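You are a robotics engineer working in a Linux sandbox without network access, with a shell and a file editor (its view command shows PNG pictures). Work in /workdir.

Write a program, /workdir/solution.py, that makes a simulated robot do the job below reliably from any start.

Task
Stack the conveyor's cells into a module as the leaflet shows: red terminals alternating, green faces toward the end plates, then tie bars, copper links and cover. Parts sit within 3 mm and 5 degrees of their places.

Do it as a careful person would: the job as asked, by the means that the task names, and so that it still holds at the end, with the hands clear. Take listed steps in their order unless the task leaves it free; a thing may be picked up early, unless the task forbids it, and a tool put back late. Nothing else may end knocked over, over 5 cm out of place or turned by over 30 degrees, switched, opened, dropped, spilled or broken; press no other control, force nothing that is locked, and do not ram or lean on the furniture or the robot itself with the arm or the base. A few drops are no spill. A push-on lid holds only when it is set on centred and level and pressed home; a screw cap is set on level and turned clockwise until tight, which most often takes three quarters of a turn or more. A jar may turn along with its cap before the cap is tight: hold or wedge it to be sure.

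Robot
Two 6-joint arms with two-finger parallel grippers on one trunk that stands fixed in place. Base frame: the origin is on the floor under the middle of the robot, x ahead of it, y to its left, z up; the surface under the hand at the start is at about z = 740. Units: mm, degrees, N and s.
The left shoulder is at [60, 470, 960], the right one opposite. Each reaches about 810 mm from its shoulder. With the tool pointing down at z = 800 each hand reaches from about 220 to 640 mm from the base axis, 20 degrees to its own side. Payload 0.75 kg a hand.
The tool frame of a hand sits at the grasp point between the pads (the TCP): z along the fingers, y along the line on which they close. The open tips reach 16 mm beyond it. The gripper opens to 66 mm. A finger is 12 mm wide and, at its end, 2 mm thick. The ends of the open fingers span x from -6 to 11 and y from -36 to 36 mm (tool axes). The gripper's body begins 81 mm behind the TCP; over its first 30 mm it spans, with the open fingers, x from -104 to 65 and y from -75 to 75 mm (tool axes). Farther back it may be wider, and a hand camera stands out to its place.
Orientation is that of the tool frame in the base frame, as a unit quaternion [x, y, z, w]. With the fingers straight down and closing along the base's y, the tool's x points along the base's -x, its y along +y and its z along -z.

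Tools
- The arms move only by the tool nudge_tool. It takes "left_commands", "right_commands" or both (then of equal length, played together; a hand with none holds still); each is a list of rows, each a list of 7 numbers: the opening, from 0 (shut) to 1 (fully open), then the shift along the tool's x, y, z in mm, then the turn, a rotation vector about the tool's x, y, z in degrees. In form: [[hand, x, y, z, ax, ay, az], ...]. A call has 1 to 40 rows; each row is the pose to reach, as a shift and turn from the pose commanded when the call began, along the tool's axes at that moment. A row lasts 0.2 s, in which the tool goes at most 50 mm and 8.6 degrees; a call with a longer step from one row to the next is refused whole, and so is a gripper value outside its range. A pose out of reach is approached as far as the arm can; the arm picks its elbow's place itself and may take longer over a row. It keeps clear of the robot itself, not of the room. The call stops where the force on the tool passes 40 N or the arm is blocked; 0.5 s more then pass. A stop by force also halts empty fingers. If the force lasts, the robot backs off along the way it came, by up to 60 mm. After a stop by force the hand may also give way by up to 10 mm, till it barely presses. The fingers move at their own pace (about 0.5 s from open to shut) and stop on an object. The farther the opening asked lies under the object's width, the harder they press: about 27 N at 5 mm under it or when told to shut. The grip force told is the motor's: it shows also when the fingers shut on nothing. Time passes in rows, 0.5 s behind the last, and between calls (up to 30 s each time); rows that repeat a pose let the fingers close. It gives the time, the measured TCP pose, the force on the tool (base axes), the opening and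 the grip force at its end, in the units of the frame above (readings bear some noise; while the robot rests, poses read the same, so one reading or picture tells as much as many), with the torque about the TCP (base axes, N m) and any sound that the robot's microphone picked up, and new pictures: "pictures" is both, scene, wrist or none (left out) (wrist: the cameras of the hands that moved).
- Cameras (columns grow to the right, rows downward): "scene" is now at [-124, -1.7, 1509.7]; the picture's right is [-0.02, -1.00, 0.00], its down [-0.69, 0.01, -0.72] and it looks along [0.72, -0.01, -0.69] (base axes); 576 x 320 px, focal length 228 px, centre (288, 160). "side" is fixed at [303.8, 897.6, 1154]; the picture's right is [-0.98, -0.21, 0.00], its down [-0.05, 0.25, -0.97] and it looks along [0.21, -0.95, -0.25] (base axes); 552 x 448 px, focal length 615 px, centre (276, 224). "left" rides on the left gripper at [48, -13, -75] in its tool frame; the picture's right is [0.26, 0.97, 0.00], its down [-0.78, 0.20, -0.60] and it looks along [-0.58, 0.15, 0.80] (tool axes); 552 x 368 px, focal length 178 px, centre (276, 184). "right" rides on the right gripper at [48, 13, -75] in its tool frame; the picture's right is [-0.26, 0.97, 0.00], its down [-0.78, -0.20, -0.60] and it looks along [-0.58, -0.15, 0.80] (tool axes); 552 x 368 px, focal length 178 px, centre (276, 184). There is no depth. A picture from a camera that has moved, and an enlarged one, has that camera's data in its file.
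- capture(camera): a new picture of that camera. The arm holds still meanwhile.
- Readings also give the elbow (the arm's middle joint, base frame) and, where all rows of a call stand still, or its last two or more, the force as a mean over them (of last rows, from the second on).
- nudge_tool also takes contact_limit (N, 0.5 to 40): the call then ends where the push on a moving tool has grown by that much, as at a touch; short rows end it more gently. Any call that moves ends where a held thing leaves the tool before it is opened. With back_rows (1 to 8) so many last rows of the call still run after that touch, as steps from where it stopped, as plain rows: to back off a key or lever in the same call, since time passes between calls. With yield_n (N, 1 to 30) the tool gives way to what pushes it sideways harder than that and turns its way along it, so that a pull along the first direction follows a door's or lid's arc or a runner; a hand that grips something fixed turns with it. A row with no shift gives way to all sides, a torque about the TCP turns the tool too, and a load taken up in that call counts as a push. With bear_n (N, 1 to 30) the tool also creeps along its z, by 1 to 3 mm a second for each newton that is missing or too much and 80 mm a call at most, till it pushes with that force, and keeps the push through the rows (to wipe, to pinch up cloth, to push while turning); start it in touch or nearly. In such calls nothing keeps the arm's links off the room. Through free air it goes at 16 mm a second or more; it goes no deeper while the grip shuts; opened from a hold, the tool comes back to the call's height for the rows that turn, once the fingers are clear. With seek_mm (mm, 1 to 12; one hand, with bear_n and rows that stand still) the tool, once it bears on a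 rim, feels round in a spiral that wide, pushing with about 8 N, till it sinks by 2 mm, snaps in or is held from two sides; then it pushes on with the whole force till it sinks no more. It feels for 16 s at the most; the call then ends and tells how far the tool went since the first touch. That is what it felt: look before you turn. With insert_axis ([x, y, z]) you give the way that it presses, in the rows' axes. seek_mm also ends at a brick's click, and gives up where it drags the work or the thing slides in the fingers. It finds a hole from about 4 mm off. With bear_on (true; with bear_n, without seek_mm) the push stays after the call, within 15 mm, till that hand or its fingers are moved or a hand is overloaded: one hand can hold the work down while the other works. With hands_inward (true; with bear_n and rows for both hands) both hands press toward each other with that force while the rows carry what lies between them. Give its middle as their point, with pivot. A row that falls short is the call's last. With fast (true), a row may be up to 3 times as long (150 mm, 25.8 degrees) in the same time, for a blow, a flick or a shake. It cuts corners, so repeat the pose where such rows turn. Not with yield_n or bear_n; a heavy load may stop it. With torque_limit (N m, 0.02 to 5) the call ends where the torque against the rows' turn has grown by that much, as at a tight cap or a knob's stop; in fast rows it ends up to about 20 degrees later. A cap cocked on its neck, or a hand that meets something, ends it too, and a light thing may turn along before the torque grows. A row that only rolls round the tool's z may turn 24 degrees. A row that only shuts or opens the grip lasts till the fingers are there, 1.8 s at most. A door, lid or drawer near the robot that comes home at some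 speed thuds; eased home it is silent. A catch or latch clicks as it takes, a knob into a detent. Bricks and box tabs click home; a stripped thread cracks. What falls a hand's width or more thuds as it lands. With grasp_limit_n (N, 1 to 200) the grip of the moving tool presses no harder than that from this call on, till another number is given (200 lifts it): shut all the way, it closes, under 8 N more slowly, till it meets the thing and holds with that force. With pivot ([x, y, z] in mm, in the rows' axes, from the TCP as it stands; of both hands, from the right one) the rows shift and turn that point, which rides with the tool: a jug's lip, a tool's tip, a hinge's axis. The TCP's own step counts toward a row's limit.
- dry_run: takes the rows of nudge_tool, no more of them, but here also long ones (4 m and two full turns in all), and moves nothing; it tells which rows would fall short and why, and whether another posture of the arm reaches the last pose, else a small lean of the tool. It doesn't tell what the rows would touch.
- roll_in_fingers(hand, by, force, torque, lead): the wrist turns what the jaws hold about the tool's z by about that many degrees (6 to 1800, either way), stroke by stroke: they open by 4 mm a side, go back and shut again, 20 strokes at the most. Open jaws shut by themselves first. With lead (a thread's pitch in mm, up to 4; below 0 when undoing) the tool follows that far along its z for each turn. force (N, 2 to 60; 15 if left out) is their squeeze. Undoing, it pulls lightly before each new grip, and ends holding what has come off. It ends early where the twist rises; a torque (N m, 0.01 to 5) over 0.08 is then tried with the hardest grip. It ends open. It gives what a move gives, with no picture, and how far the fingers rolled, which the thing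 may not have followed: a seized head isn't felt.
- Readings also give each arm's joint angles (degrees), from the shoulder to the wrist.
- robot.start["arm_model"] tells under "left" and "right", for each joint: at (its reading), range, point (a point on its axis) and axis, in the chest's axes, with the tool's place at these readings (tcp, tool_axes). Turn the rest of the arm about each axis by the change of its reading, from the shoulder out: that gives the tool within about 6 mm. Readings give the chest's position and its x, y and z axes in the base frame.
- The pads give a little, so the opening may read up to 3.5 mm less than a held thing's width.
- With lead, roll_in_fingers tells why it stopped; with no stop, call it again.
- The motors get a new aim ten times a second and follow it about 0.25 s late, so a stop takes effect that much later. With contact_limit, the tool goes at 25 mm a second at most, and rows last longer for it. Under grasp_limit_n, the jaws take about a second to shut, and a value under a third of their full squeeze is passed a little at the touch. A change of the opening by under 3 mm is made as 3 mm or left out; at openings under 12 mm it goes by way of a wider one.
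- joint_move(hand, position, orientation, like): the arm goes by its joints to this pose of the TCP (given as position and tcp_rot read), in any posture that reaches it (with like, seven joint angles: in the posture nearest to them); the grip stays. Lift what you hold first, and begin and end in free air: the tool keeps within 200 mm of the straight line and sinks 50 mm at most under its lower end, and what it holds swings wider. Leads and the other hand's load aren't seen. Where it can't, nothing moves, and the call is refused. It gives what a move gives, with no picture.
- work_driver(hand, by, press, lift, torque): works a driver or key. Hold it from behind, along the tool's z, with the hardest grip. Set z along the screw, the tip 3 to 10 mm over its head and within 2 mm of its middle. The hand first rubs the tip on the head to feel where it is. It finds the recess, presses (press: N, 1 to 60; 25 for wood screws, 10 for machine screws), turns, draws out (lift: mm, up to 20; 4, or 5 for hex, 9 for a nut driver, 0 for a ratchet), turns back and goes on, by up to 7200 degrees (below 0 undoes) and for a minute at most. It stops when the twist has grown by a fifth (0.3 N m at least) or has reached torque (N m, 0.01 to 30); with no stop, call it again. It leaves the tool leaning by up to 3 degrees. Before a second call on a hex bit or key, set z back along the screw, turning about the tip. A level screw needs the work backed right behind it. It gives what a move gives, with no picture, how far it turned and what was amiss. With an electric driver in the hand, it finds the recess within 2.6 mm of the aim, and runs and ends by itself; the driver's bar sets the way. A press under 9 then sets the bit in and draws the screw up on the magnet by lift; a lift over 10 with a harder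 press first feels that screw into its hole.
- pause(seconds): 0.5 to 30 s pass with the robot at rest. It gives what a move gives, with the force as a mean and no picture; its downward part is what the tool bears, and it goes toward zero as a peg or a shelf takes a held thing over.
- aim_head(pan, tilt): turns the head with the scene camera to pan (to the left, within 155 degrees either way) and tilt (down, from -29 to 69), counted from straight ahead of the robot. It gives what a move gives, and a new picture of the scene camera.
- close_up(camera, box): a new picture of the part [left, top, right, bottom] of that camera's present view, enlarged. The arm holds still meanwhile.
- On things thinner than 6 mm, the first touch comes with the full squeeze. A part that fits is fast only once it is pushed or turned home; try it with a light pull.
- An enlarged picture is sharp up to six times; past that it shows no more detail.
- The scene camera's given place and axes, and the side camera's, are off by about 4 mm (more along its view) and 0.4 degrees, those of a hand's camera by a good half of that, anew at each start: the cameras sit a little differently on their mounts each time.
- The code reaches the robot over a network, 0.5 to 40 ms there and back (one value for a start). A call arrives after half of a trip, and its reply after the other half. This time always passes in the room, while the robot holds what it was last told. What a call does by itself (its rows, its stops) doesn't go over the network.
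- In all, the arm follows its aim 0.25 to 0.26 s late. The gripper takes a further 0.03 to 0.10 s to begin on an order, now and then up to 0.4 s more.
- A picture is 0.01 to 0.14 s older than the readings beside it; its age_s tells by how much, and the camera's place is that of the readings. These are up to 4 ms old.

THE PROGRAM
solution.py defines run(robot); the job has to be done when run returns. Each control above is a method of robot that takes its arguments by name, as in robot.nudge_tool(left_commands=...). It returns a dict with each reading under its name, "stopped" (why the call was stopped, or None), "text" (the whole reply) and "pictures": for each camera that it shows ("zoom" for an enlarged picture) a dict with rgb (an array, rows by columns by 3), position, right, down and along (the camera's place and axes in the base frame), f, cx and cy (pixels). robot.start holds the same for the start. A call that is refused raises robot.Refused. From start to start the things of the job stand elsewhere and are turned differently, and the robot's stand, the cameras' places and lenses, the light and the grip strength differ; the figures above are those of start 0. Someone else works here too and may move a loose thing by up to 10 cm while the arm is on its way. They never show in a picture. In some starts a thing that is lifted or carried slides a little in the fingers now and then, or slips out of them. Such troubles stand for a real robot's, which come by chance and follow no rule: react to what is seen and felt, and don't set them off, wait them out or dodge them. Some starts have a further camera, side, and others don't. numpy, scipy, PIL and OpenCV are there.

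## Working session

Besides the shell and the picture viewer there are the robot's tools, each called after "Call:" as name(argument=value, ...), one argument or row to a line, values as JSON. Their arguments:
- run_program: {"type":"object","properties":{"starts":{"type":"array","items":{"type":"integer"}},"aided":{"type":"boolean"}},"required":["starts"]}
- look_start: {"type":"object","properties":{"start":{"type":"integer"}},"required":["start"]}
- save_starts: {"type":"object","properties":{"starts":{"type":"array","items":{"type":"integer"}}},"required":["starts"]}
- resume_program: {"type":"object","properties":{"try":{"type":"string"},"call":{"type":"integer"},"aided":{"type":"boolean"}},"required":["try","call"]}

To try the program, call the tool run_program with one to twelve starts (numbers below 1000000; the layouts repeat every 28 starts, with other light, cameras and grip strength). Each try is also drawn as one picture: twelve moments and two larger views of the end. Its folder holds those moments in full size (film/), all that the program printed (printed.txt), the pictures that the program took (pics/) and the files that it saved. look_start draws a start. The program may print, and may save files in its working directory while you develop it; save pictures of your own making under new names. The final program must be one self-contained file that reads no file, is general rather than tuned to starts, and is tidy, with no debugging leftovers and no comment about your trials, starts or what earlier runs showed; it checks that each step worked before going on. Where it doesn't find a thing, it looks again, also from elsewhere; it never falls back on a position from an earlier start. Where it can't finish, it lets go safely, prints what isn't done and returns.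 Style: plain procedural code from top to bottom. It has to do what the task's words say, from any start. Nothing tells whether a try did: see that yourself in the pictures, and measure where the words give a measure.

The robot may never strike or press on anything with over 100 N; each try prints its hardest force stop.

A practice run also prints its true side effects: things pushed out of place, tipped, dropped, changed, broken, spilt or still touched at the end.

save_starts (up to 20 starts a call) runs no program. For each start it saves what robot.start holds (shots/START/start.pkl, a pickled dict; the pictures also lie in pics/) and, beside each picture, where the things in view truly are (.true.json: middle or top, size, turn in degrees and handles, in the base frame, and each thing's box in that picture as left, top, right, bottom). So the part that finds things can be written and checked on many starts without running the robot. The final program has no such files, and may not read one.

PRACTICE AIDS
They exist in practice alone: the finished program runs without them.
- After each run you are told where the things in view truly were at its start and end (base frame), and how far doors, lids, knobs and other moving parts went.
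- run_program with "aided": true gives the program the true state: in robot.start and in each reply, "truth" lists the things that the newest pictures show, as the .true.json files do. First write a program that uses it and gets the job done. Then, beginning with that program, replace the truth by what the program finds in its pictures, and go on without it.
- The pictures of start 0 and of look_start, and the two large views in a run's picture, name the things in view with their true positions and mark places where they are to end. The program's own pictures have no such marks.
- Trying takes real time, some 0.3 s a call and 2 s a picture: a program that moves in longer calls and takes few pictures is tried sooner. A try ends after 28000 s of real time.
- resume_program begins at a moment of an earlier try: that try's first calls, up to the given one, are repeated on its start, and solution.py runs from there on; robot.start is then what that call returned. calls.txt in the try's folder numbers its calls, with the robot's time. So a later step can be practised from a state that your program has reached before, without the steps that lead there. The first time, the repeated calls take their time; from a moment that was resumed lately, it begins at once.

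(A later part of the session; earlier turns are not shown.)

```bash
cd /workdir && cat plan.py
```

```text
from move import *
CORNER, GRID, MARGINS, CLEARANCE = np.array([0, -1100]), (1000, 1900), (1, 6, 18), 26

def grasps(width, room, low, across=0, leans=45, rolls=(0,), yaws=(0,), shift=0, seats=True):
    """For each hold on a part, with the fingertips down to `low`, the ways to take it. The tool comes to `reach` in the part's frame;
    if that is askew, the part turns in line with the pads as they shut, which gives `hold`. The first way is the straight one."""
    for flip, lean in product((0, 180), np.arange(-leans, leans + 1, 7.5)):
        R = turn(across * Z) @ turn(lean * Y) @ turn(flip * Z) @ DOWN
        touch = shift * X + Z * (low + 6.4 * abs(R[2, 0]) - 4 * R[2, 2])
        hold = pose(touch - R @ (0, 0, 12), R)
        slant = np.degrees(np.arccos(-(R @ MOUNT['left'][:3, 2])[2]))
        cost = (lean / 30) ** 2 + (slant / 50) ** 4 + abs(shift) / 10
        yield [SimpleNamespace(reach=pose(touch, turn((yaw + across) * Z) @ turn(roll * X) @ turn(-across * Z)) @ pose(-touch) @ hold, hold=hold, width=width,
                               gap=room + (width + 13 * np.sin(np.radians(abs(yaw)))) / np.cos(np.radians(yaw)), seats=seats,
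                               yaw=abs(yaw), cost=cost + (roll / 5) ** 2 + (yaw / (5 if across else 8)) ** 2) for roll, yaw in product(rolls, yaws)]

def equip(kind, weight, ease, *sets, hinges=()):
    """Gives a kind its weight in N, how far the fingers open to leave it in its seat, its holds, those ways to take it
    on which the open fingers do not meet it, and the pinches by which it is stood up again if it has toppled."""
    kind.weight, kind.ease, kind.holds, kind.grasps = weight, ease, [], []
    kind.hinges = [SimpleNamespace(**vars(ways[0]), index=~index) for index, ways in enumerate(ways for group in hinges for ways in group)]
    for index, ways in enumerate(ways for group in sets for ways in group):
        kind.holds.append(ways[0])
        for way in ways:
            way.index, points = index, apply(way.reach, finger_points(way.gap))[:, None]
            if way is ways[0] or not ((points > kind.body[:, 0] - 0.5) & (points < kind.body[:, 1] + 0.5)).all(2).any():
                kind.grasps.append(way)

ROLLS, YAWS = (0, -5, 5, -10, 10), (0, -10, 10, -20, 20, -30, 30, -40, 40, -50, 50)
equip(CELL, 7.3, 4.5, grasps(26.5, 18, 76, leans=60, rolls=ROLLS, yaws=YAWS[:5]), hinges=[grasps(5.8, 14, 96, 90, 75, shift=x) for x in (-56, 56)])
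equip(PLATE, 4.7, 10, grasps(8, 20, 100, leans=60, yaws=YAWS[:7]), grasps(22, 11.5, 109, 90, 75, yaws=YAWS[:5], seats=False),
      hinges=[grasps(22, 11.5, 107, 90, 75)])
equip(BAR, 1, 9, grasps(16, 12, 3.5, yaws=YAWS[:5]))
equip(LINK, 0.1, 7, grasps(20, 12, 1.2, yaws=YAWS[:3]), grasps(10, 12, 2.4, 90, 30, seats=False))
equip(COVER, 1.5, 14, grasps(18.4, 20, 24.5, rolls=ROLLS, yaws=YAWS[:7]),
      *(grasps(18.4, 14, 24.5, leans=52.5, rolls=ROLLS[:1] + ROLLS[3:], yaws=YAWS, shift=shift, seats=False) for shift in (-28, 28)))

def relief(job, things):
    """Height maps of the things and the furniture, one for each of MARGINS by which they are widened."""
    blocks = [(T, box) for T, boxes in [(thing.pose, thing.kind.body) for thing in things] + job.furniture for box in boxes]
    blocks = [apply(T, list(product(*box.T))) for T, box in blocks]
    height = np.full(GRID, TABLE, np.float32)
    for corners in sorted(blocks, key=lambda corners: corners[:, 2].max()):
        cv2.fillConvexPoly(height, cv2.convexHull(np.rint(corners[:, :2] - CORNER)[:, ::-1].astype(np.int32)), corners[:, 2].max())
    return [cv2.dilate(height, np.ones((2 * margin + 1,) * 2)) for margin in MARGINS]

def headroom(height, poses, points):
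    """For each pose, how far the points in its frame stay above a height map."""
    room = np.zeros(len(poses))
    for k in range(0, len(poses), 500):
        x, y, z = (poses[k:k + 500, :3] @ np.c_[points, np.ones(len(points))].T).transpose(1, 0, 2)
        room[k:k + 500] = (z - height[np.clip(x - CORNER[0] + 0.5, 0, GRID[0] - 1).astype(int), np.clip(y - CORNER[1] + 0.5, 0, GRID[1] - 1).astype(int)]).min(1)
    return room

def backed(T, distance):
    """Tool poses drawn back, midway between straight up and along the fingers."""
    return pose(distance * unit(Z - T[..., :3, 2])) @ T

def trouble(arm, poses, gaps, ground, rise=25):
    """How awkward tool poses, and a rise from them, are for want of reach and room; infinite where they are impossible."""
    worst = np.maximum(strain(reading_for(arm, poses)), strain(reading_for(arm, lifted(poses, rise))))
    cost = np.where(worst < 0, (np.clip(worst + 14, 0, 14) / 11) ** 2, np.inf)
    for gap in set(gaps):
        fingers = finger_points(gap)
        for points, margin, needed, price in (HAND_POINTS, 1, 5, np.inf), (HAND_POINTS, 2, 15, 1), (fingers, 0, -1.5, np.inf), (fingers, 0, 0.3, 4), (fingers, 1, 0.3, 1):
            index = np.flatnonzero((cost < np.inf) & (gaps == gap))
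            room = headroom(ground[margin], poses[index], points)
            if price == np.inf:
                room = np.minimum(room, headroom(ground[margin], backed(poses[index], 35), points))
            cost[index[room < needed]] += price
    return cost

def exposure(job, points):
    """Above 0 for points near the table's front edge, over which a part that topples may fall."""
    return np.maximum(job.table[0, 0] + 90 - apply(inv(job.base.pose), points)[:, 0], 0) / 30

def spots(job, thing, ground):
    """Free places where a thing can be set down for a new grip."""
    lo, hi = job.table
    poses = np.array([job.base.pose @ pose((x, y, 0), turn(yaw * Z)) for x in np.arange(-179, hi[0], 20) for y in np.arange(lo[1], hi[1], 30)
                      for yaw in range(0, 360, 30)])
    ends = thing.kind.edges[:, :2].max(0) + 4
    foot = shell([((*-ends, 0), (*ends, 0))], 16)
    local = (inv(job.base.pose) @ poses)[:, :2] @ np.c_[foot, np.ones(len(foot))].T
    on_table, on_floor = ((local.min(2) > lo) & (local.max(2) < hi)).all(1), (np.abs(local - [[0], [15]]).max(2) < (74, 155)).all(1)
    poses = np.concatenate([poses[on_table], lifted(poses[on_floor], FLOOR)])
    poses = poses[headroom(ground[2], poses, foot) > -1]
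    if thing.kind is CELL:
        poses = np.concatenate([poses, job.lanes[headroom(ground[1], job.lanes, foot) > -30]])
    return poses[np.linalg.norm(poses[:, :2, 3] - thing.pose[:2, 3], axis=1) > 30]

def column(arm, q, low, capped):
    """Readings from q straight up, as far as they go. The shoulder angle stays over `low`; if capped, it does not grow."""
    foot, path = arm.grip if arm.held else pose(), [q]
    for T in lifted(tool(arm, q), np.arange(12, 330, 12)):
        q = posture(arm, T, low, q[1] if capped else 90)
        if np.linalg.norm((tool(arm, q) @ foot - T @ foot)[:3, 3]) > 12 + len(path):
            break
        path.append(q)

def crossing(arm, a, b, timing):
    """A way between two readings on which the tool turns about the vertical, in the part of the way given by `timing`;
    failing that, the plain one by the joints."""
    shares = np.linspace(0, 1, int(np.abs(b - a).max() / 2) + 8)
    plain, shares = a + np.outer(shares, b - a), np.interp(shares, timing, (0, 1))
    T = chain(arm.name, plain)
    change = T[-1, :3, :3] @ T[0, :3, :3].T
    yaw = np.degrees(np.arctan2(change[1, 0] - change[0, 1], change[0, 0] + change[1, 1]))
    for yaw in (yaw, yaw - np.copysign(360, yaw)):
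        R = turn(np.outer(shares, yaw * Z)) @ turn(np.outer(shares, rotvec(turn(-yaw * Z) @ change))) @ T[0, :3, :3]
        path = joints(arm.name, pose(T[:, :3, 3] + 200 * (R - T[:, :3, :3])[:, :, 2], R))
        if np.abs(np.diff(path, axis=0)).max() < 20 and np.abs(path).max() < 171:
            return np.clip(path, LOWEST - 3, HIGHEST + 3)
    return plain

def tucks(arm, q):
    """Ways to swing the tool round the wrist till the shoulder can raise the arm again."""
    T = chain(arm.name, q)
    wrist = apply(T, (0, 0, -200))
    for side in (-1, 1):
        path = joints(arm.name, pose(wrist, turn(np.outer(np.arange(0, 150, 3), side * Z))) @ pose(-wrist) @ T)
        path = path[:np.argmin(too_heavy(path, load(arm) + 1)) + 1]
        if len(path) > 1 and strain(path).max() < 2 and np.abs(np.diff(path, axis=0)).max() < 20:
            yield path

def bulk(arm):
    """Points on the hand and on what it holds."""
    return np.vstack([HAND_POINTS, finger_points(arm.gap)[::2]] + ([apply(arm.grip, shell(arm.held.kind.body, 20))] if arm.held else []))

def route(arm, start, end, height, weight, timing=(0, 1)):
    """The lowest way up, level over a height map and down between two readings: the room that it leaves, and its legs."""
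    points, heavy = bulk(arm), too_heavy(np.array([start, end]), weight)
    low, tuck = start[1] if heavy[0] else -90, heavy[0] and end[1] < start[1] - 1
    columns = [column(arm, start, low, heavy.any()), column(arm, end, -90, heavy[1]) if tuck else column(arm, end, low, heavy.any())]
    heights, best = [np.maximum.accumulate(tool(arm, path)[:, 2, 3]) for path in columns], (-np.inf, None)
    for level in np.arange(min(h[0] for h in heights), max(h[-1] for h in heights) + 20, 20):
        up, down = (path[:np.searchsorted(h, level - 1) + 1] for path, h in zip(columns, heights))
        for aside in tucks(arm, up[-1]) if tuck else [up[-1:]]:
            over = crossing(arm, aside[-1], down[-1], timing)
            if over[-1, 1] > over[0, 1] - 1 or not too_heavy(over, weight).any():
                room = headroom(height, tool(arm, np.vstack([aside, over])), points).min()
                if room > best[0] + 1:
                    best = room, [up, aside, over, down[::-1]]
        if best[0] > CLEARANCE - 2:
            break
    return best

def dipped(arm, legs, height, close):
    """A route let down to the height map on either side of its highest point, so that what slips has not far to fall:
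    the room that it leaves, and its legs. At its ends, where it is slow, the `close` map counts."""
    flat, ends = np.vstack(legs), np.cumsum([len(leg) for leg in legs])
    poses, over = tool(arm, flat), slice(ends[0], ends[2])
    levels, corners = poses[:, 2, 3], np.array([apply(T @ arm.grip, arm.held.kind.body[0])[:, :2] for T in poses])
    run = np.r_[0, np.cumsum(np.linalg.norm(np.diff(corners, axis=0), axis=2).max(1))]
    slow = np.minimum(run[over] - run[over][0], run[over][-1] - run[over]) < 14

    def room(poses):
        return np.where(slow, headroom(close, poses[over], bulk(arm)), headroom(height, poses[over], bulk(arm)))
    needed = np.r_[levels[0], np.zeros(len(flat) - 2), levels[-1]]
    needed[over] = levels[over] - room(poses) + CLEARANCE
    hump = np.minimum(np.maximum.accumulate(needed), np.maximum.accumulate(needed[::-1])[::-1])
    hump = (hump - np.maximum(np.abs(run - run[:, None]) - 10, 0)).max(1)
    crest = np.where(np.arange(len(flat)) <= needed.argmax(), needed.argmax(), -1)
    poses = pose(np.outer(np.minimum(hump - levels, 0), Z)) @ poses
    path = through(arm, flat[0], poses[1:], np.where(too_heavy(flat, load(arm) + 1), flat[:, 1], 90)[crest[1:]])
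    sound = np.abs(np.diff(path, axis=0)).max() < 20 and np.abs(path[-1] - flat[-1]).max() < 2
    return room(tool(arm, path)).min() if sound else -np.inf, np.split(path, ends[:-1])

def hazard(job, arm, room, legs):
    """How risky a laden route is, by its want of room and by how far the load would fall, the more so near the table's edge."""
    feet = (tool(arm, np.vstack([paced(arm, leg, 100) for leg in legs])) @ arm.grip)[:, :3, 3]
    return np.sum((feet[:, 2] - TABLE) * (1 + exposure(job, feet))) / 100 + 5 * max(CLEARANCE - 6 - room, 0)

def slide(arm, start, goal):
    """Readings on which the held thing is drawn to a goal just over what it stands on. Where the shoulder is too weak for that,
    the thing touches down and so relieves it."""
    A = tool(arm, start)
    step = difference(lifted(goal, 10) @ inv(arm.grip), A)
    return np.array([posture(arm, moved(A, share * step), -90, 90) for share in np.linspace(0, 1, int(np.linalg.norm(step[:3]) / 12) + 3)])

def free_slide(arm, path, level, height):
    """Whether the held thing stays upright on a path, and would meet nothing there that is higher than a lane's rails."""
    poses = tool(arm, path[2:])
    feet = poses @ arm.grip
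    return feet[:, 2, 2].min() > 0.997 and headroom(height, pose(np.outer(level + 9 - feet[:, 2, 3], Z)) @ poses, bulk(arm)).min() > 0

def rate(arm, places, holds, gaps, ground, weight, rise=25):
    """For each place and hold: the trouble, the shoulder's angle, and the least angle at which a way from there may end."""
    poses = (places[:, None] @ np.array([hold.hold for hold in holds])).reshape(-1, 4, 4)
    q = reading_for(arm, lifted(poses, 10))
    least = np.where(too_heavy(q, weight), q[:, 1] + 2, -99)
    return np.reshape([trouble(arm, poses, np.tile(gaps, len(places)), ground, rise), q[:, 1], least], (3, len(places), -1))

def cheapest(targets, least):
    """For each hold and each of its least angles, the lowest cost among the rated targets with so large an angle."""
    costs = []
    for (cost, angle, _), bounds in zip(targets.transpose(2, 0, 1), least.T):
        order = np.argsort(-angle)
        costs.append(np.minimum.accumulate(np.r_[np.inf, cost[order]])[np.searchsorted(-angle[order], -bounds)])
    return np.transpose(costs)

def rising(thing):
    """The poses through which a toppled thing is tipped back onto its foot."""
    angle = np.degrees(np.arctan2(*thing.pose[2, 1:3]))
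    foot = thing.pose @ inv(tipped(thing.kind, pose(), angle))
    return np.array([tipped(thing.kind, foot, part) for part in np.linspace(angle, 0, 10)])

def swing(stages, hold, slip):
    """The tool's poses for the stages of a rising thing, which meanwhile turns between the pads by `slip` degrees."""
    touch = apply(hold, (0, 0, 12))
    return stages @ pose(touch, turn(np.outer(np.linspace(0, slip, len(stages)), X))) @ pose(-touch) @ hold

def plan_rise(job, thing, ground):
    """The easiest way to stand a toppled thing up again, as a leg of a plan."""
    stages, best = rising(thing), SimpleNamespace(cost=np.inf)
    crowded = headroom(ground[0], stages[-1:], shell(thing.kind.body, 12))[0] < -30
    for arm, way, slip in product(job.arms, thing.kind.hinges, range(-60, 61, 15)):
        poses = swing(stages, way.hold, slip)
        q = reading_for(arm, poses)
        if strain(q).max() < 0 and np.abs(np.diff(q, axis=0)).max() < 40 and poses[-1, 2, 2] < -0.25:
            cost = 8 + 20 * crowded + trouble(arm, poses, np.full(len(poses), way.gap), ground).max() + (slip / 30) ** 2 + poses[0, 2, 2] * 2 + 2
            cost += 10 * (too_heavy(q[1:], thing.kind.weight / 2) & (np.diff(q[:, 1]) < 0)).mean() + 3 * thing.failures.count((arm.name, way.index))
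            if cost < best.cost:
                best = SimpleNamespace(cost=cost, arm=arm, grasp=way, goal=stages[-1], last=False, slip=slip)
    return best

def plan(job, thing, slot, things, later=(), shunned=()):
    """The cheapest way of a thing among the things to a slot, by up to three stops where it is gripped anew.
    With things that come `later`, it makes a stop before they come, which keeps out of what is `shunned`.
    Gives the first leg: the whole cost, the arm, the grasp, where the thing goes, and whether that is its seat."""
    ground = relief(job, apart_from(things, thing))
    if lean_of(thing.pose) > 40 and not any(arm.held is thing for arm in job.arms):
        return plan_rise(job, thing, ground)
    coming = relief(job, apart_from(things, thing) + later) if later else ground
    ways, holds, weight, source, starts = thing.kind.grasps, thing.kind.holds, thing.kind.weight + 0.5, thing.pose, []
    for arm in job.arms:
        if arm.held is thing:
            holds = holds + [SimpleNamespace(**{**vars(arm.grasp), 'hold': inv(arm.grip), 'index': len(holds)})]
            source, starts = arm.source, [(arm, holds[-1], 0, arm.q, holds[-1].hold)]
            break
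        reaches = thing.pose @ np.array([way.reach for way in ways])
        costs = trouble(arm, reaches, np.array([way.gap for way in ways]), ground)
        costs += 6 * (headroom(ground[0], reaches @ np.linalg.inv([way.hold for way in ways]), shell(thing.kind.body, 25)) < -35)
        costs += [4 + way.cost + 2 * thing.failures.count((arm.name, way.index)) for way in ways]
        starts += [(arm, way, cost, q, way.hold) for way, cost, q in zip(ways, costs, reading_for(arm, reaches)) if cost < np.inf]

    def first_leg(places, targets, last):
        along, across, up = np.abs(apply(inv(source), places[:, :3, 3])).T
        drags = np.where((along < 260) & (across < (6 if source[2, 3] > BELT - 5 else 120)) & (up < 3) & (not last), 3 + across / 30, np.inf)
        legs, best = [], SimpleNamespace(cost=np.inf)
        for arm, way, cost, q, hold in starts:
            total, angle, _ = targets[arm is job.arms[1]][:, :, way.index]
            extras = [0]
            if too_heavy(q, weight):
                in_line = places[:, :3, 0] @ (source @ way.reach @ inv(hold))[:3, 0] > 0.9
                extras = q[1] / 30 + 14 * (angle < q[1] + 2), np.where(in_line, drags, np.inf)
            for dragged, costs in enumerate(cost + total + extra for extra in extras):
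                legs += [(costs[k], arm, way, q, hold, places[k], dragged) for k in np.argsort(costs)[:12:4] if costs[k] < np.inf]
        for cost, arm, way, q, hold, place, dragged in sorted(legs, key=lambda leg: leg[0])[:80]:
            if cost > best.cost - 0.5:
                break
            laden = SimpleNamespace(**{**vars(arm), 'held': thing, 'grip': inv(hold), 'gap': way.width})
            if dragged:
                room = CLEARANCE * free_slide(laden, slide(laden, q, place), place[2, 3], ground[1])
            else:
                room = route(laden, q, reading_for(arm, lifted(place, 25) @ hold), ground[2], weight)[0]
            if room > 8 and (cost := cost + 0.7 * max(CLEARANCE - 6 - room, 0)) < best.cost:
                best = SimpleNamespace(cost=cost, arm=arm, grasp=way, goal=place, last=last, dragged=dragged, task=(slot, things, later, shunned))
        return best
    prices, gaps, eased = np.transpose([(hold.cost, hold.gap, hold.width + thing.kind.ease) for hold in holds])
    seating = [rate(arm, slot.seats, holds, eased, coming, weight, max(25, *slot.entries)) for arm in job.arms]
    for rated in seating:
        rated[0] = 1.5 * rated[0] + np.where([hold.seats for hold in holds], prices, np.inf)
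    best = SimpleNamespace(cost=np.inf) if later else first_leg(slot.seats, seating, True)
    if best.cost > 9 and starts and len(stops := spots(job, thing, coming)):
        there, targets = [rate(arm, stops, holds, gaps, coming, weight) for arm in job.arms], seating
        for _ in range(3):
            rest = np.min([(rated[0] + 4 + prices + cheapest(aims, rated[2])).min(1) for rated, aims in zip(there, targets)], 0)
            onward = [np.stack([rated[0] + (rest + exposure(job, stops[:, :3, 3]) ** 2)[:, None], *rated[1:]]) for rated in there]
            targets = [np.concatenate(both, 1) for both in zip(seating, onward)]
        free = headroom(relief(job, list(shunned))[0], stops, thing.kind.edges[::10, :3]) > -60
        best = min(best, first_leg(stops[free], [rated[:, free] for rated in onward], False), key=lambda leg: leg.cost)
    return best

def travel(job, arm, T, high=90):
    """Takes the hand and what it holds up, over everything and down to T."""
    if arm.adrift and not arm.held:
        glide(job, arm, lifted(tool(arm), 40))
        jump(job, arm, arm.q)
    low = arm.q[1] if too_heavy(arm.q, load(arm)) and reading_for(arm, T)[1] > arm.q[1] - 4 else -90
    end, ground = posture(arm, T, low, max(low, high)), relief(job, apart_from(job.things, arm.held))
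    for height in ground[:0:-1]:
        room, legs = route(arm, arm.q, end, height, load(arm))
        if room > 0:
            break
    if legs and arm.held and arm.held.kind.hinges:
        routes = [(room, legs)] + [route(arm, arm.q, end, height, load(arm), timing) for timing in ((0, 0.55), (0.45, 1))]
        routes += [dipped(arm, legs, height, ground[1]) for _, legs in routes if legs]
        print('  routes', [(round(r), round(hazard(job, arm, r, l))) if r > -99 else None for r, l in routes])  #dbg
        room, legs = min((way for way in routes if way[1]), key=lambda way: hazard(job, arm, *way))
    print('  travel', arm.name, round(room, 0), legs and np.array([legs[0][0], legs[2][0], legs[2][-1], legs[3][-1]])[:, [1, 2, 4]].round().tolist(), legs and 'TUCK' * (len(legs[1]) > 1))  #dbg
    need(room > -5, 'there is no free way for the hand')
    follow(job, arm, legs, 110 if arm.held else 200)

def park_pose(arm):
    return pose((200, -740 * SIDE[arm.name], 1080), DOWN)

def park(job, arm):
    if not arm.parked:
        arm.offset = pose()
        travel(job, arm, park_pose(arm))
        arm.parked = True

def make_room(job, arm):
    """Gets the other arm out of the way."""
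    park(job, *apart_from(job.arms, arm))
```

```bash
cd /workdir && cat move.py hand.py
```

```text
from arm import *
from see import *
PLAY = np.array([0.17, 0.8, 0.5, 0.2, 0.27, 0.2])
SAG = np.array([0, -1.2, -0.25, 0, -0.15, 0])
JITTER = np.array([0.1, 0.13, 0.2, 0.13, 0.2, 0.13])
GIVE = np.array([0, 0.0095, 0.01, 0.02, 0.02, 0])
SUBSETS = np.array(list(product((0, 1), repeat=6)))[1:]
LOWEST, HIGHEST, LEANS = np.array([-167, -80, 34, -167, 14, -167]), np.array([167, 65, 148, 167, 120, 167]), np.arange(-10, 45, 0.2)
MOUNT = {'left': pose((47.7, -12.6, -74.7), turn((-31.14, -23.95, 72.45))), 'right': pose((47.7, 12.6, -74.8), turn((-25.68, -33.35, 100.83)))}
ERRORS = np.r_[1, 0.7, 0.7, 2.5, 2, 2.5, 2.5, 2.5, 2.5, 0.25, 0.25, 0.25, 6, 6, 5]

class Mishap(Exception):
    """A step has not gone as planned."""

def need(condition, failure):
    if not condition:
        raise Mishap(failure)

def attempt(step, job, *arguments):
    """Runs a step, and tells whether it went through."""
    try:
        step(job, *arguments)
    except (Mishap, job.robot.Refused, np.linalg.LinAlgError) as mishap:
        print(f'{step.__name__}: {mishap}')
        return False
    return True

def new_arm(name, picture):
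    """`error` holds the offsets of the six joints, of the camera's mount and of the shoulder;
    `offset` is what the last picture of the module added to them."""
    return SimpleNamespace(name=name, error=np.zeros(15), spread=np.diag(ERRORS ** 2), offset=pose(), opening=1.0, aim=None,
                           held=None, grip=None, parked=False, adrift=False, bias=SAG.copy(),
                           lens={'f': picture['f'], 'centre': picture['centre']})

def note(job, reply):
    for arm in job.arms:
        arm.q = joints(arm.name, pose(reply[arm.name + '_position'], Rotation.from_quat(reply[arm.name + '_tcp_rot']).as_matrix()))
        arm.gap = reply[arm.name + '_finger_gap']
        if arm.held:
            arm.held.pose = tool(arm) @ arm.grip
    job.reply = reply

def tool(arm, q=None, error=None):
    """Where the tool truly is."""
    q, error = arm.q if q is None else q, arm.error if error is None else error
    return arm.offset @ pose(error[12:]) @ chain(arm.name, q + error[:6])

def camera(arm, q=None, error=None):
    error = arm.error if error is None else error
    return tool(arm, q, error) @ moved(MOUNT[arm.name], error[6:12])

def reading_for(arm, T):
    return joints(arm.name, pose(-arm.error[12:]) @ inv(arm.offset) @ T) - arm.error[:6]

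def slopes(arm):
    """The tool's step for a degree of each joint."""
    T, *others = tool(arm, arm.q + np.vstack([np.zeros(6), 0.01 * np.eye(6)]))
    return np.array([difference(other, T) / 0.01 for other in others]).T

def strain(q):
    """Below 0 where the joints have room to spare at these readings; else by how many degrees they lack it."""
    return np.maximum(LOWEST - q, q - HIGHEST).max(-1)

def too_heavy(q, weight):
    """Whether the shoulder, which then still holds and lowers the arm, is too weak to raise it at these readings."""
    _, a, b, roll, bend, _ = np.radians(q).T
    elbow = 60 * np.cos(a) + 300 * np.sin(a)
    wrist = elbow + 300 * np.sin(a + b)
    tip = wrist + 205 * (np.cos(bend) * np.sin(a + b) + np.sin(bend) * np.cos(roll) * np.cos(a + b))
    return (7.85 * elbow + 8.73 * wrist + (2.84 + weight) * tip).T > 11300

def load(arm):
    return arm.held.kind.weight if arm.held else 0

def slipped(arm):
    return arm.held is not None and arm.gap < arm.grasp.width - 5

def adapt(arm, change):
    """Corrects the joints' sag by what a move has shown. More than friction explains means that the commanded pose has drifted."""
    arm.adrift |= (np.abs(arm.bias + change - SAG) > 2 * PLAY).any()
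    arm.bias = np.clip(arm.bias + change, SAG - 1.5 * PLAY, SAG + 1.5 * PLAY)

def centres(arm, path):
    """The commands under which the joints rest at the readings of a path, midway in their friction."""
    rise = [chain(arm.name, path + e)[..., 2, 3] - chain(arm.name, path)[..., 2, 3] for e in np.eye(6)]
    return path + arm.bias + load(arm) * GIVE * np.transpose(rise)

def jump(job, arm, q):
    """Goes to the readings q by the joints; this also fixes the pose that the arm is told. Tells whether it went."""
    if arm.adrift:
        arm.bias, arm.adrift = SAG.copy(), False
    T = chain(arm.name, centres(arm, q))
    try:
        note(job, job.robot.joint_move(hand=arm.name, position=T[:3, 3].tolist(), orientation=Rotation.from_matrix(T[:3, :3]).as_quat().tolist(),
                                       like=np.insert(q, 2, 0).tolist()))
    except job.robot.Refused:
        arm.aim = chain(arm.name, arm.q) if arm.aim is None else arm.aim
        return False
    arm.aim = T
    return True

def send(job, arm, commands):
    """Plays joint commands as rows, adding rows where a step is too long."""
    aims = [arm.aim]
    for T in chain(arm.name, np.array(commands)):
        step = difference(T, aims[-1])
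        parts = int(max(np.linalg.norm(step[:3]) / 49, np.linalg.norm(step[3:]) / 8.4)) + 1
        aims += [moved(aims[-1], step * (k + 1) / parts) for k in range(parts)]
    for first in range(1, len(aims), 40):
        steps = [inv(arm.aim) @ T for T in aims[first:first + 40]]
        rows = [np.r_[arm.opening, step[:3, 3], rotvec(step[:3, :3])].tolist() for step in steps]
        note(job, job.robot.nudge_tool(**{arm.name + '_commands': rows}))
        arm.aim = aims[first + len(rows) - 1]
        arm.adrift |= 'out of reach' in job.reply['text']
        if job.reply['stopped']:
            print('STOP', tool(arm)[:3, 3], arm.q, arm.gap)  #dbg
            for each in job.arms:
                each.aim, each.adrift = chain(each.name, each.q), True
        need(not slipped(arm), 'the part has slipped out of the fingers')
        need(not job.reply['stopped'], job.reply['stopped'])

def posture(arm, T, low, high):
    """Readings for a tool pose, leaned about the foot of what is held as far as the reach and the shoulder's bounds demand."""
    pivot = (T @ arm.grip if arm.held else T)[:3, 3]
    q = reading_for(arm, pose(pivot, turn(np.outer(LEANS, unit(np.cross(pivot - shoulder(arm.name), Z))))) @ pose(-pivot) @ T)
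    best = q[(np.maximum(strain(q) - 2, 0) + np.abs(np.clip(q[:, 1], low, high) - q[:, 1]) + 0.2 * np.abs(LEANS)).argmin()]
    best[1] = np.clip(best[1], low, high)
    return np.clip(best, LOWEST - 3, HIGHEST + 3)

def through(arm, start, poses, highs):
    """Readings from those at the start through tool poses. At each, the shoulder angle stays under its high if it can."""
    path = [start]
    for T, high in zip(poses, highs):
        low = path[-1][1] if too_heavy(path[-1], load(arm)) else -90
        path.append(posture(arm, T, low, max(low, high)))

def straight(arm, start, T, high):
    A = tool(arm, start)
    step = difference(T, A)
    shares = np.linspace(0, 1, int(np.linalg.norm(step[:3]) / 12) + 2)[1:]
    return through(arm, start, [moved(A, share * step) for share in shares], [high] * len(shares))

def paced(arm, path, speed):
    """Readings along a path, one for each row, slow at both ends."""
    T = chain(arm.name, path)
    turns = np.linalg.norm(rotvec(T[1:, :3, :3] @ T[:-1, :3, :3].transpose(0, 2, 1)), axis=1)
    rows = np.r_[0, np.cumsum(np.maximum(np.linalg.norm(np.diff(T[:, :3, 3], axis=0), axis=1) / (0.2 * speed), turns / 7.5))]
    count = int(rows[-1] + min(rows[-1], 2) + 0.98)
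    pace = np.minimum(np.minimum(np.arange(count), np.arange(count)[::-1]) + 1, 3)
    return np.transpose([np.interp(np.cumsum(pace) / max(pace.sum(), 1) * rows[-1], rows, column) for column in path.T])

def follow(job, arm, legs, speed, learn=True):
    """Moves along paths of readings, leading each joint by its sag and friction, and lets the joints come to rest.
    Till the last path, a shoulder that is heavily laden is braced against sinking."""
    rows, before = [paced(arm, leg, speed) for leg in legs], arm.q
    path = np.vstack([*rows, legs[-1][-1]])
    braced = too_heavy(path, load(arm) + 1) & (np.arange(len(path)) < len(path) - len(rows[-1]) - 1) & (load(arm) > 0)
    commands, way, anchor, rest = [], np.zeros(6), arm.q, centres(arm, path)
    for q, centre, brace in zip(path, rest, braced):
        going = np.abs(q - anchor) > 0.12
        way, anchor = np.where(going, np.sign(q - anchor), way), np.where(going, q, anchor)
        if brace:
            way[1] = 0 if going[1] and way[1] > 0 else -2
        commands.append(centre + way * PLAY)
    arm.parked = False
    send(job, arm, commands + [commands[-1], rest[-1]])
    LOG.append(('glide', arm.name, before, path[-1], commands[-1], way, arm.q, arm.held and arm.held.kind.name, arm.bias.copy(), job.reply[arm.name + '_force'], learn))  #dbg
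    if learn:
        adapt(arm, 0.4 * np.clip(path[-1] - arm.q, -1, 1) * (np.abs(path[-1] - before) > 0.6))

def glide(job, arm, *goals, speed=80, learn=True, high=90):
    legs = [[arm.q]]
    for T in goals:
        legs.append(straight(arm, legs[-1][-1], T, high))
    follow(job, arm, legs[1:], speed, learn)

def hunt(job, arm, T, point, tolerance, tries=10):
    """Brings the tool to T in small steps of few joints, till the miss at `point` is within tolerance along each axis.
    A miss in height is counted along the way on which the shoulder alone would lower the point. Gives the miss in mm."""
    stuck, A = np.zeros(6), lever(point - T[:3, 3])
    drop = A @ slopes(arm)[:, 1]
    A[:2] -= np.outer(drop[:2] / drop[2], A[2])
    A /= np.array(tolerance)[:, None]
    for count in range(tries + 1):
        miss, J = A @ difference(T, tool(arm)), A @ slopes(arm)
        if miss @ miss < 1.5 + 0.2 * count or count == tries:
            print('  hunt', count, miss * tolerance)  #dbg
            return np.linalg.norm((miss * tolerance)[:3])
        steps = np.linalg.pinv(J * SUBSETS[:, None]) @ miss * SUBSETS
        steps /= np.maximum(np.abs(steps).max(1, keepdims=True) / 2, 1)
        cost = ((steps @ J.T - miss) ** 2).sum(1) + SUBSETS @ ((J * JITTER) ** 2).sum(0) + 0.1 * (steps ** 2).sum(1)
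        cost[(steps[:, 1] < 0) & too_heavy(arm.q, load(arm)) | (strain(arm.q + steps) > max(4, strain(arm.q)))] = np.inf
        step = steps[cost.argmin()]
        before, rest = arm.q, centres(arm, arm.q + step)
        command = rest + np.sign(step) * (PLAY + stuck * JITTER)
        send(job, arm, [command, command, rest])
        LOG.append(('hunt', arm.name, before, before + step, command, np.sign(step), arm.q, arm.held and arm.held.kind.name, arm.bias.copy(), job.reply[arm.name + '_force'], True))  #dbg
        stuck = np.where(step != 0, (stuck + 0.5) * (np.abs(arm.q - before) < 0.3 * np.abs(step)), stuck)
        adapt(arm, 0.25 * np.clip(before + step - arm.q, -0.6, 0.6))

def set_gap(job, arm, gap):
    arm.opening = gap / 66
    note(job, job.robot.nudge_tool(**{arm.name + '_commands': [[arm.opening, 0, 0, 0, 0, 0, 0]]}))

def close_up(job, name, view, points, margin):
    """An enlarged picture of the part of a camera's view that holds the points."""
    uv = project(view, points)
    lo, hi = np.maximum(uv.min(0) - margin, 0), np.minimum(uv.max(0) + margin, 2 * view['centre'])
    if (hi - lo < 20).any():
        lo, hi = np.zeros(2), 2 * view['centre']
    return as_picture(job.robot.close_up(camera=name, box=np.r_[lo, hi].round().tolist())['pictures']['zoom'])

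def wrist_picture(job, arm, points, margin=20):
    """A picture of the points by the hand's camera, with the fingers masked."""
    eye = camera(arm)
    pic = close_up(job, arm.name, {**arm.lens, 'pose': eye}, points, margin)
    slope = np.array([difference(camera(arm, error=arm.error + 0.1 * e), eye) / 0.1 for e in np.eye(15)]).T
    pic.update(pose=eye, doubt=slope @ arm.spread @ slope.T + spread(1, 0.3))
    mask = np.zeros(pic['rgb'].shape[:2], np.uint8)
    for side in (-1, 1):
        uv = project(pic, apply(tool(arm), finger(side, arm.gap))).clip(-9000, 9000).astype(np.int32)
        for lower, upper in zip(uv, uv[1:]):
            cv2.fillConvexPoly(mask, cv2.convexHull(np.vstack([lower, upper])), 1)
    pic['mask'] = cv2.distanceTransform(1 - mask, cv2.DIST_L2, 3) < 0.025 * pic['f']
    keep(arm.name, pic, q=arm.q, gap=arm.gap, tool=tool(arm), error=arm.error, held=arm.held and (arm.held.kind.name, arm.grip), things=[(t.kind.name, t.pose) for t in job.things])  #dbg
    return pic

def scene_pictures(job, middles, width):
    """Enlarged pictures by the scene camera, each about `width` mm wide at one of the points."""
    pics, (right, down) = [], job.scene['pose'][:3, :2].T
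    for middle in middles:
        pic = close_up(job, 'scene', job.scene, middle + width * np.outer((-1, 1), 0.5 * right + 0.2 * down), 0)
        pic.update(pose=job.scene['pose'], doubt=job.scene['doubt'])
        keep('scene', pic, things=[(t.kind.name, t.pose) for t in job.things])  #dbg
        pics.append(pic)
    return pics

def group(things, origin):
    """Several things as one model about `origin`."""
    edges = np.vstack([placed(looks(thing.kind, thing.pose).edges, inv(origin) @ thing.pose) for thing in things])
    return SimpleNamespace(edges=edges, boxes=np.vstack([np.sort(apply(inv(origin) @ thing.pose, thing.kind.boxes), 1) for thing in things]))

def best_fit(pics, model, guess, cov, others=(), rounds=5):
    """Fits from several starts until two agree on the best pose."""
    results, draws = [], np.random.default_rng(1).normal(size=(rounds, 6)) @ np.linalg.cholesky(cov).T
    for k in range(rounds):
        results.append(fit(pics, model, moved(guess, 0.8 * draws[k] * (k > 0)), cov, others))
        results.sort(key=lambda result: -result[1])
        if k and results[1][1] > max(0.5, results[0][1] - 0.02):
            break
    return results[0]

def outline(thing):
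    return apply(thing.pose, thing.kind.edges[::5, :3])
from plan import *

def level_under(job, T):
    """The height of what carries a part at this place: the conveyor, the stack, the fixture's floor, the cover's glass or the table."""
    x, y, _ = apply(inv(job.base.pose), T[:3, 3])
    if ((job.conveyor[0, :2] < (x, y)) & ((x, y) < job.conveyor[1, :2])).all():
        return BELT
    if abs(x) < 75 and -PLATE_Y - 9 < y < (min(len(job.stack), 10) - 5) * PITCH:
        return TABLE + FLOOR + 95
    on_glass = any((np.abs(apply(inv(cover.pose), T[:3, 3])[:2]) < COVER.body[-1, 1, :2]).all() for cover in loose(job, COVER))
    return TABLE + FLOOR * (on_glass or abs(x) < 75 and -145 < y < 175)

def loose(job, kind):
    return [thing for thing in job.things if thing.kind is kind and not thing.fixed]

def lose(job, thing):
    print('LOST', thing.kind.name, thing.pose[:3, 3])  #dbg
    job.things, job.lost, job.searched = apart_from(job.things, thing), apart_from(job.lost, thing) + [thing], False

def sight(job, arm, thing):
    """Measures a loose thing by the hand's camera. Tells whether it was found."""
    pic = wrist_picture(job, arm, outline(thing), 35)
    cov = doubt(pic, thing.pose) + (spread(4, 3) if lean_of(thing.pose) > 1 else spread((3, 3, 1), 0.3, 3))
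    T, share, _ = best_fit([pic], looks(thing.kind, thing.pose), thing.pose, cov, solids(apart_from(job.things, thing)))
    print('  sight', round(share, 2), difference(T, thing.pose))  #dbg
    if share <= max(thing.kind.share, 0.55):
        job.misses.append(part(thing.kind, thing.pose))
        return False
    thing.pose = T if lean_of(T) > 2 else upright(T, T[2, 3])
    return True

def play_in_grip(arm, *sizes):
    """Covariance of a held thing's pose, from how far it may shift along the tool's axes and turn about them at the pads.
    It may also slide down, and stay askew if it was taken so."""
    T = tool(arm)
    A = lever(arm.held.pose[:3, 3] - apply(T, (0, 0, 12))) @ np.kron(np.eye(2), T[:3, :3])
    return A @ np.diag(np.square(sizes)) @ A.T + spread((0, 0, 3), 0, 0.6 * min(arm.grasp.yaw, 15))

def sight_held(job, arm, pic):
    """Measures how the held thing lies in the fingers; if that agrees with how it was gripped, both count. Tells whether it was found."""
    thing, gripped = arm.held, tool(arm) @ arm.gripped
    cov, others = play_in_grip(arm, 2, 1, 2, 0.3, 2.5, 1.2), solids(apart_from(job.things, thing))
    T, share, information = best_fit([pic], looks(thing.kind, gripped), gripped, cov, others)
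    if share < 0.72:
        wide = play_in_grip(arm, 6, 2, 6, 1, 12, 4)
        wider = best_fit([pic], looks(thing.kind, gripped), thing.pose, wide, others, 12)
        if wider[1] > share + 0.08:
            (T, share, information), cov = wider, wide
    if share < 0.8 * thing.kind.share:
        print('  held not seen', round(share, 2), arm.gap)  #dbg
        return False
    kept = play_in_grip(arm, 0.8, 1.5, 0.8, 0.4, 0.4, 1.8)
    miss, precision = difference(T, gripped), np.linalg.inv(2 * np.linalg.inv(information + np.linalg.inv(cov)) + kept)
    print('  held', round(share, 2), difference(inv(tool(arm)) @ T, arm.gripped), np.sqrt(np.diag(np.linalg.inv(information + np.linalg.inv(cov)))), round(miss @ precision @ miss), arm.gap)  #dbg
    if miss @ precision @ miss < 20:
        T = moved(gripped, kept @ precision @ miss)
    else:
        arm.gripped = inv(tool(arm)) @ T
    thing.pose, arm.grip = T, inv(tool(arm)) @ T
    return True

def sight_module(job, arm, mates, points):
    """Finds the module by the hand's camera, which corrects the arm's place, and then each of the mates in it."""
    pic, fixed = wrist_picture(job, arm, points, 25), [thing for thing in job.things if thing.fixed]
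    origin = job.base.pose
    T, share, information = best_fit([pic], group(fixed, origin), origin, doubt(pic, origin), solids(apart_from(job.things, *fixed)))
    print('  module', round(share, 2), difference(T, origin), np.sqrt(np.diag(np.linalg.inv(information + np.linalg.inv(doubt(pic, origin))))))  #dbg
    if share > 0.4:
        pic['pose'], arm.offset = origin @ inv(T) @ pic['pose'], origin @ inv(T) @ arm.offset
        note(job, job.reply)
    for mate in mates:
        T, share, _ = fit([pic], mate.kind, mate.pose, spread((0.5, 0.5, 0.2), 0.3), solids(apart_from(job.things, mate)))
        print('  mate', round(share, 2), difference(T, mate.pose))  #dbg
        if share > 0.4:
            mate.pose = T
    return pic

def sink(job, arm, depth, wiggle=0):
    """Lowers the tool by the shoulder alone, which keeps it best in line. Tells how far it fell short.
    With a wiggle, the wrist circles and the tool rolls to and fro by so many degrees, so that a caught end finds its way in."""
    height, step = tool(arm)[2, 3], np.eye(6)[1] * depth / -slopes(arm)[2, 1]
    rows = np.arange(1, 31 if wiggle else 5)
    swell = np.interp(rows, (0, 4, 8, 24, 30), (0, 0, 1, 1, 0)) * (wiggle > 0)
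    waves = np.sin(2 * np.pi * (rows[:, None] / (6, 6, 6, 8, 8, 5) + (0, 0, 0, 0, 0.25, 0))) * (0, 0, 0, 0.65, 0.75, wiggle + PLAY[5])
    path = centres(arm, arm.q + np.outer(np.minimum(rows / (0.75 * len(rows)), 1), step))
    send(job, arm, np.vstack([path + np.sign(step) * PLAY + swell[:, None] * waves, path[-1]]))
    print('  sink', round(depth, 1), round(height - tool(arm)[2, 3], 1))  #dbg
    return depth - height + tool(arm)[2, 3]

def lower(job, arm, goal):
    """Brings the held thing down till it stands. Tells whether that is at the goal's height."""
    glide(job, arm, lifted(goal, 5) @ inv(arm.grip))
    hunt(job, arm, lifted(goal, 4) @ inv(arm.grip), goal[:3, 3], (5, 5, 2, 1, 1, 3), 4)
    stalls = 0
    for _ in range(5):
        stalls += sink(job, arm, np.clip(arm.held.pose[2, 3] - goal[2, 3], 1, 12) + 3) > 1.5
        if stalls > (arm.held.pose[2, 3] - goal[2, 3] > 4):
            break
    print('  set', difference(arm.held.pose, goal))  #dbg
    return arm.held.pose[2, 3] - goal[2, 3] < 7

def let_go(job, arm, gap, distance):
    arm.held = None
    set_gap(job, arm, gap)
    glide(job, arm, lifted(tool(arm), 20), backed(lifted(tool(arm), 20), distance), speed=80, learn=False)

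def give_up(job, arm):
    """Stands the hand's thing on whatever is below, unless it has slipped out already, and leaves it to be looked for."""
    thing = arm.held
    lose(job, thing)
    if not slipped(arm):
        attempt(lower, job, arm, upright(thing.pose, level_under(job, thing.pose)))
    let_go(job, arm, arm.grasp.width + thing.kind.ease, 30)

def pinch(job, arm, thing, grasp):
    """Brings the open fingers round a thing and shuts them."""
    arm.opening, expected = grasp.gap / 66, thing.pose
    travel(job, arm, backed(thing.pose @ grasp.reach, 50))
    if not sight(job, arm, thing):
        lose(job, thing)
        raise Mishap(f'the {thing.kind.name} is no longer there')
    need((np.abs(difference(thing.pose, expected)) < 10).all(), f'the {thing.kind.name} stands otherwise than thought')
    goal = thing.pose @ grasp.reach
    tips = apply(goal, (0, 0, 12))
    try:
        glide(job, arm, backed(goal, 25), backed(goal, 4))
        hunt(job, arm, backed(goal, 4), tips, (1.5, 1.5, 3, 1.5, 1.5, 1.5), 6)
        need(hunt(job, arm, goal, tips, (1.5, 1.5, 0.8, 1.5, 1.5, 1.5)) < 5, 'something is in the way of the fingers')
    except Mishap:
        lose(job, thing)
        glide(job, arm, backed(tool(arm), 50), learn=False)
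        raise
    set_gap(job, arm, 0)

def take(job, arm, thing, grasp):
    """Grips a thing and lifts it a little."""
    pinch(job, arm, thing, grasp)
    miss = difference(inv(tool(arm)) @ thing.pose @ grasp.reach, pose())
    print('  gap', arm.gap, job.reply[arm.name + '_finger_force'], miss)  #dbg
    arm.held, arm.grasp, arm.source = thing, grasp, thing.pose
    arm.grip = arm.gripped = moved(pose(), miss * (1, 0, 1, 0, 1, 0)) @ inv(grasp.hold)
    need(not slipped(arm), 'the fingers have shut on nothing')
    glide(job, arm, lifted(tool(arm), 25), speed=60)
    if not sight_held(job, arm, wrist_picture(job, arm, outline(thing))):
        give_up(job, arm)
        raise Mishap(f'the {thing.kind.name} does not lie rightly in the fingers')

def stand_up(job, arm, thing, grasp, slip):
    """Tips a toppled thing back onto its foot, and leaves it to be looked for."""
    pinch(job, arm, thing, grasp)
    stages = rising(thing)
    thing.pose, thing.moved = stages[-1], True
    print('  gap', arm.gap, difference(tool(arm), stages[0] @ grasp.hold))  #dbg
    lose(job, thing)
    try:
        need(arm.gap > grasp.width - 3, 'the fingers have shut on nothing')
        poses = swing(stages, grasp.hold, slip)
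        glide(job, arm, *poses[1:], speed=50, learn=False)
        hunt(job, arm, poses[-1], apply(poses[-1], (0, 0, 12)), (2, 2, 1.5, 3, 3, 3), 4)
        wrist_picture(job, arm, outline(thing)); print('  swung', arm.gap)  #dbg
    finally:
        let_go(job, arm, grasp.gap, 30)

def set_down(job, arm, goal, dragged=False):
    """Stands the held thing on a free spot. A spot that proves to be taken is shunned from then on."""
    thing = arm.held
    if dragged:
        follow(job, arm, [slide(arm, arm.q, goal)], 50, learn=False)
        print('  slid', difference(thing.pose, goal), job.reply[arm.name + '_force'])  #dbg
    else:
        travel(job, arm, lifted(goal, 20) @ inv(arm.grip))
    sight_held(job, arm, wrist_picture(job, arm, outline(thing)))
    if not lower(job, arm, goal):
        job.furniture.append((goal, np.array([((-10, -10, 0), (10, 10, thing.pose[2, 3] - goal[2, 3]))])))
        glide(job, arm, lifted(tool(arm), 20), learn=False)
        raise Mishap('the spot is taken')
    thing.pose, thing.moved = upright(thing.pose, goal[2, 3]), True
    let_go(job, arm, arm.grasp.gap, 30)

def mated(slot, seat, play):
    """A seat that follows the pins, studs or lugs of its mates as they were last seen, but for the play on them."""
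    if not slot.mates:
        return seat
    a, b = np.array([apply(mate.pose @ inv(mate.home), point) for mate, point in zip(slot.mates, slot.points)])
    swing = np.cross(unit(slot.points[1] - slot.points[0]), unit(b - a))[2]
    shift = ((a + b) / 2 - np.mean(slot.points, 0))[:2]
    return moved(seat, np.r_[shift - np.clip(shift, -play, play), 0, 0, 0, np.degrees(swing)])

def inspect(job, arm, things):
    """Measures parts that stand in the module against the fixture, or against the full stack. Tells whether the first was found."""
    origin, fixed = job.base.pose, [job.base] + (job.stack if len(job.stack) >= 10 else [])
    pic = wrist_picture(job, arm, np.vstack([outline(job.base), outline(things[0])]), 5)
    T, share, information = best_fit([pic], group(fixed, origin), origin, doubt(pic, origin), solids(apart_from(job.things, *fixed)))
    pic['pose'], shares = origin @ inv(T) @ pic['pose'], []
    print('  base', round(share, 2), difference(T, origin), np.sqrt(np.diag(np.linalg.inv(information + np.linalg.inv(doubt(pic, T))))))  #dbg
    for thing in things:
        T, share, _ = best_fit([pic], looks(thing.kind, thing.pose), thing.pose, spread((1.5, 1.5, 0.1), 0.05, 1), solids(apart_from(job.things, thing)))
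        print('  RESULT' if thing is things[0] else '    other', thing.kind.name, round(share, 2), difference(T, thing.home)[[0, 1, 5]])  #dbg
        shares.append(share)
        if share > 0.45:
            thing.pose = T
    return shares[0] > 0.45

def insert(job, arm, slot, seat):
    """Brings the held thing over its seat, lowers it till it has entered, centres it there and leaves it."""
    thing, along = arm.held, job.base.pose[:3, 1]
    side, top = 4 * along * (thing.kind is CELL), slot.entries[0]

    def goal(rise, shift=0, play=0):
        return pose(rise * Z + shift) @ mated(slot, seat, play) @ inv(arm.grip)

    def above(rise):
        return (tool(arm) - goal(rise))[2, 3]

    def poised(T):
        """The pose from which the shoulder alone lowers the tool to T."""
        need(strain(reading_for(arm, T)) < 4, f'as the {thing.kind.name} lies in the fingers, its seat is out of reach')
        return tool(arm, reading_for(arm, T) + np.eye(6)[1] * 2 / slopes(arm)[2, 1])

    def look():
        points = [outline(thing), apply(seat, thing.kind.edges[::5, :3])] + [outline(job.base)] * (len(job.stack) < 2)
        pic = sight_module(job, arm, slot.mates, np.vstack(points))
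        need(sight_held(job, arm, pic), f'the {thing.kind.name} is not seen in the fingers')

    def higher_end():
        ends = np.outer((-1, 1), X) * thing.kind.boxes[0, 1, 0]
        return (apply(thing.pose, ends) - apply(seat, ends))[:, 2].max()

    def ceiling(entry, margin):
        q = reading_for(arm, goal(entry + 2))
        return q[1] - margin if too_heavy(q, load(arm) + 1) else 90

    def enter(entry, again):
        mouth, depth = seat[:3, 3] + entry * Z, min(entry - 2, 7)
        glide(job, arm, goal(entry + 4, side), speed=50, learn=not again, high=ceiling(entry, 0.7))
        for _ in range(3):
            aim = poised(goal(entry, side))
            before = reading_for(arm, aim)
            hunt(job, arm, aim, mouth, slot.tolerance, 8)
            look()
            if np.linalg.norm(difference(poised(goal(entry, side)), tool(arm, before))[:3]) < 1.5:
                break
        hunt(job, arm, poised(goal(entry, side)), mouth, slot.tolerance)
        print('  before', difference(thing.pose, lifted(mated(slot, seat, 0), entry)), arm.q)  #dbg
        sink(job, arm, above(entry - depth), np.degrees(2.5 / thing.kind.edges[:, 0].max()) * (again or thing.kind is PLATE))
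        if thing.kind is PLATE:
            look()
        print('  entered', difference(thing.pose, lifted(mated(slot, seat, 0), entry)), higher_end() - entry)  #dbg
        return above(entry) < -0.5 * depth and (thing.kind is not PLATE or higher_end() < entry - 4)

    def centre():
        for rise in np.arange(2.5, above(0) - 2.5, 11)[::-1]:
            glide(job, arm, goal(rise), speed=40, learn=False)
            if above(rise) > 6:
                print('  JAM', rise, above(rise))  #dbg
                look()
                return False
        for _ in range(3):
            hunt(job, arm, poised(goal(0, play=0.6)), seat[:3, 3], slot.centring, 5)
            sink(job, arm, above(0) + 2.5)
            look()
            miss = difference(thing.pose, mated(slot, seat, 0.6))
            print('  down', miss)  #dbg
            if np.linalg.norm(miss[:2] / slot.centring[:2]) < 2.2:
                break
        return higher_end() < 5.5
    travel(job, arm, goal(top + 14, slot.aside * along), ceiling(top, 2))
    look()
    if slot.aside:
        glide(job, arm, goal(top + 14, side), high=ceiling(top, 0.7))
    for entry in slot.entries:
        if not any(enter(entry, count > 0) and (entry > slot.entries[-1] or centre()) for count in range(6)):
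            glide(job, arm, goal(top + 4, side), speed=40, learn=False)
            raise Mishap(f'the {thing.kind.name} does not go in')
    thing.pose = thing.home = min(slot.homes, key=lambda home: np.abs(home - seat).sum())
    let_go(job, arm, arm.grasp.width + thing.kind.ease, 90)
```

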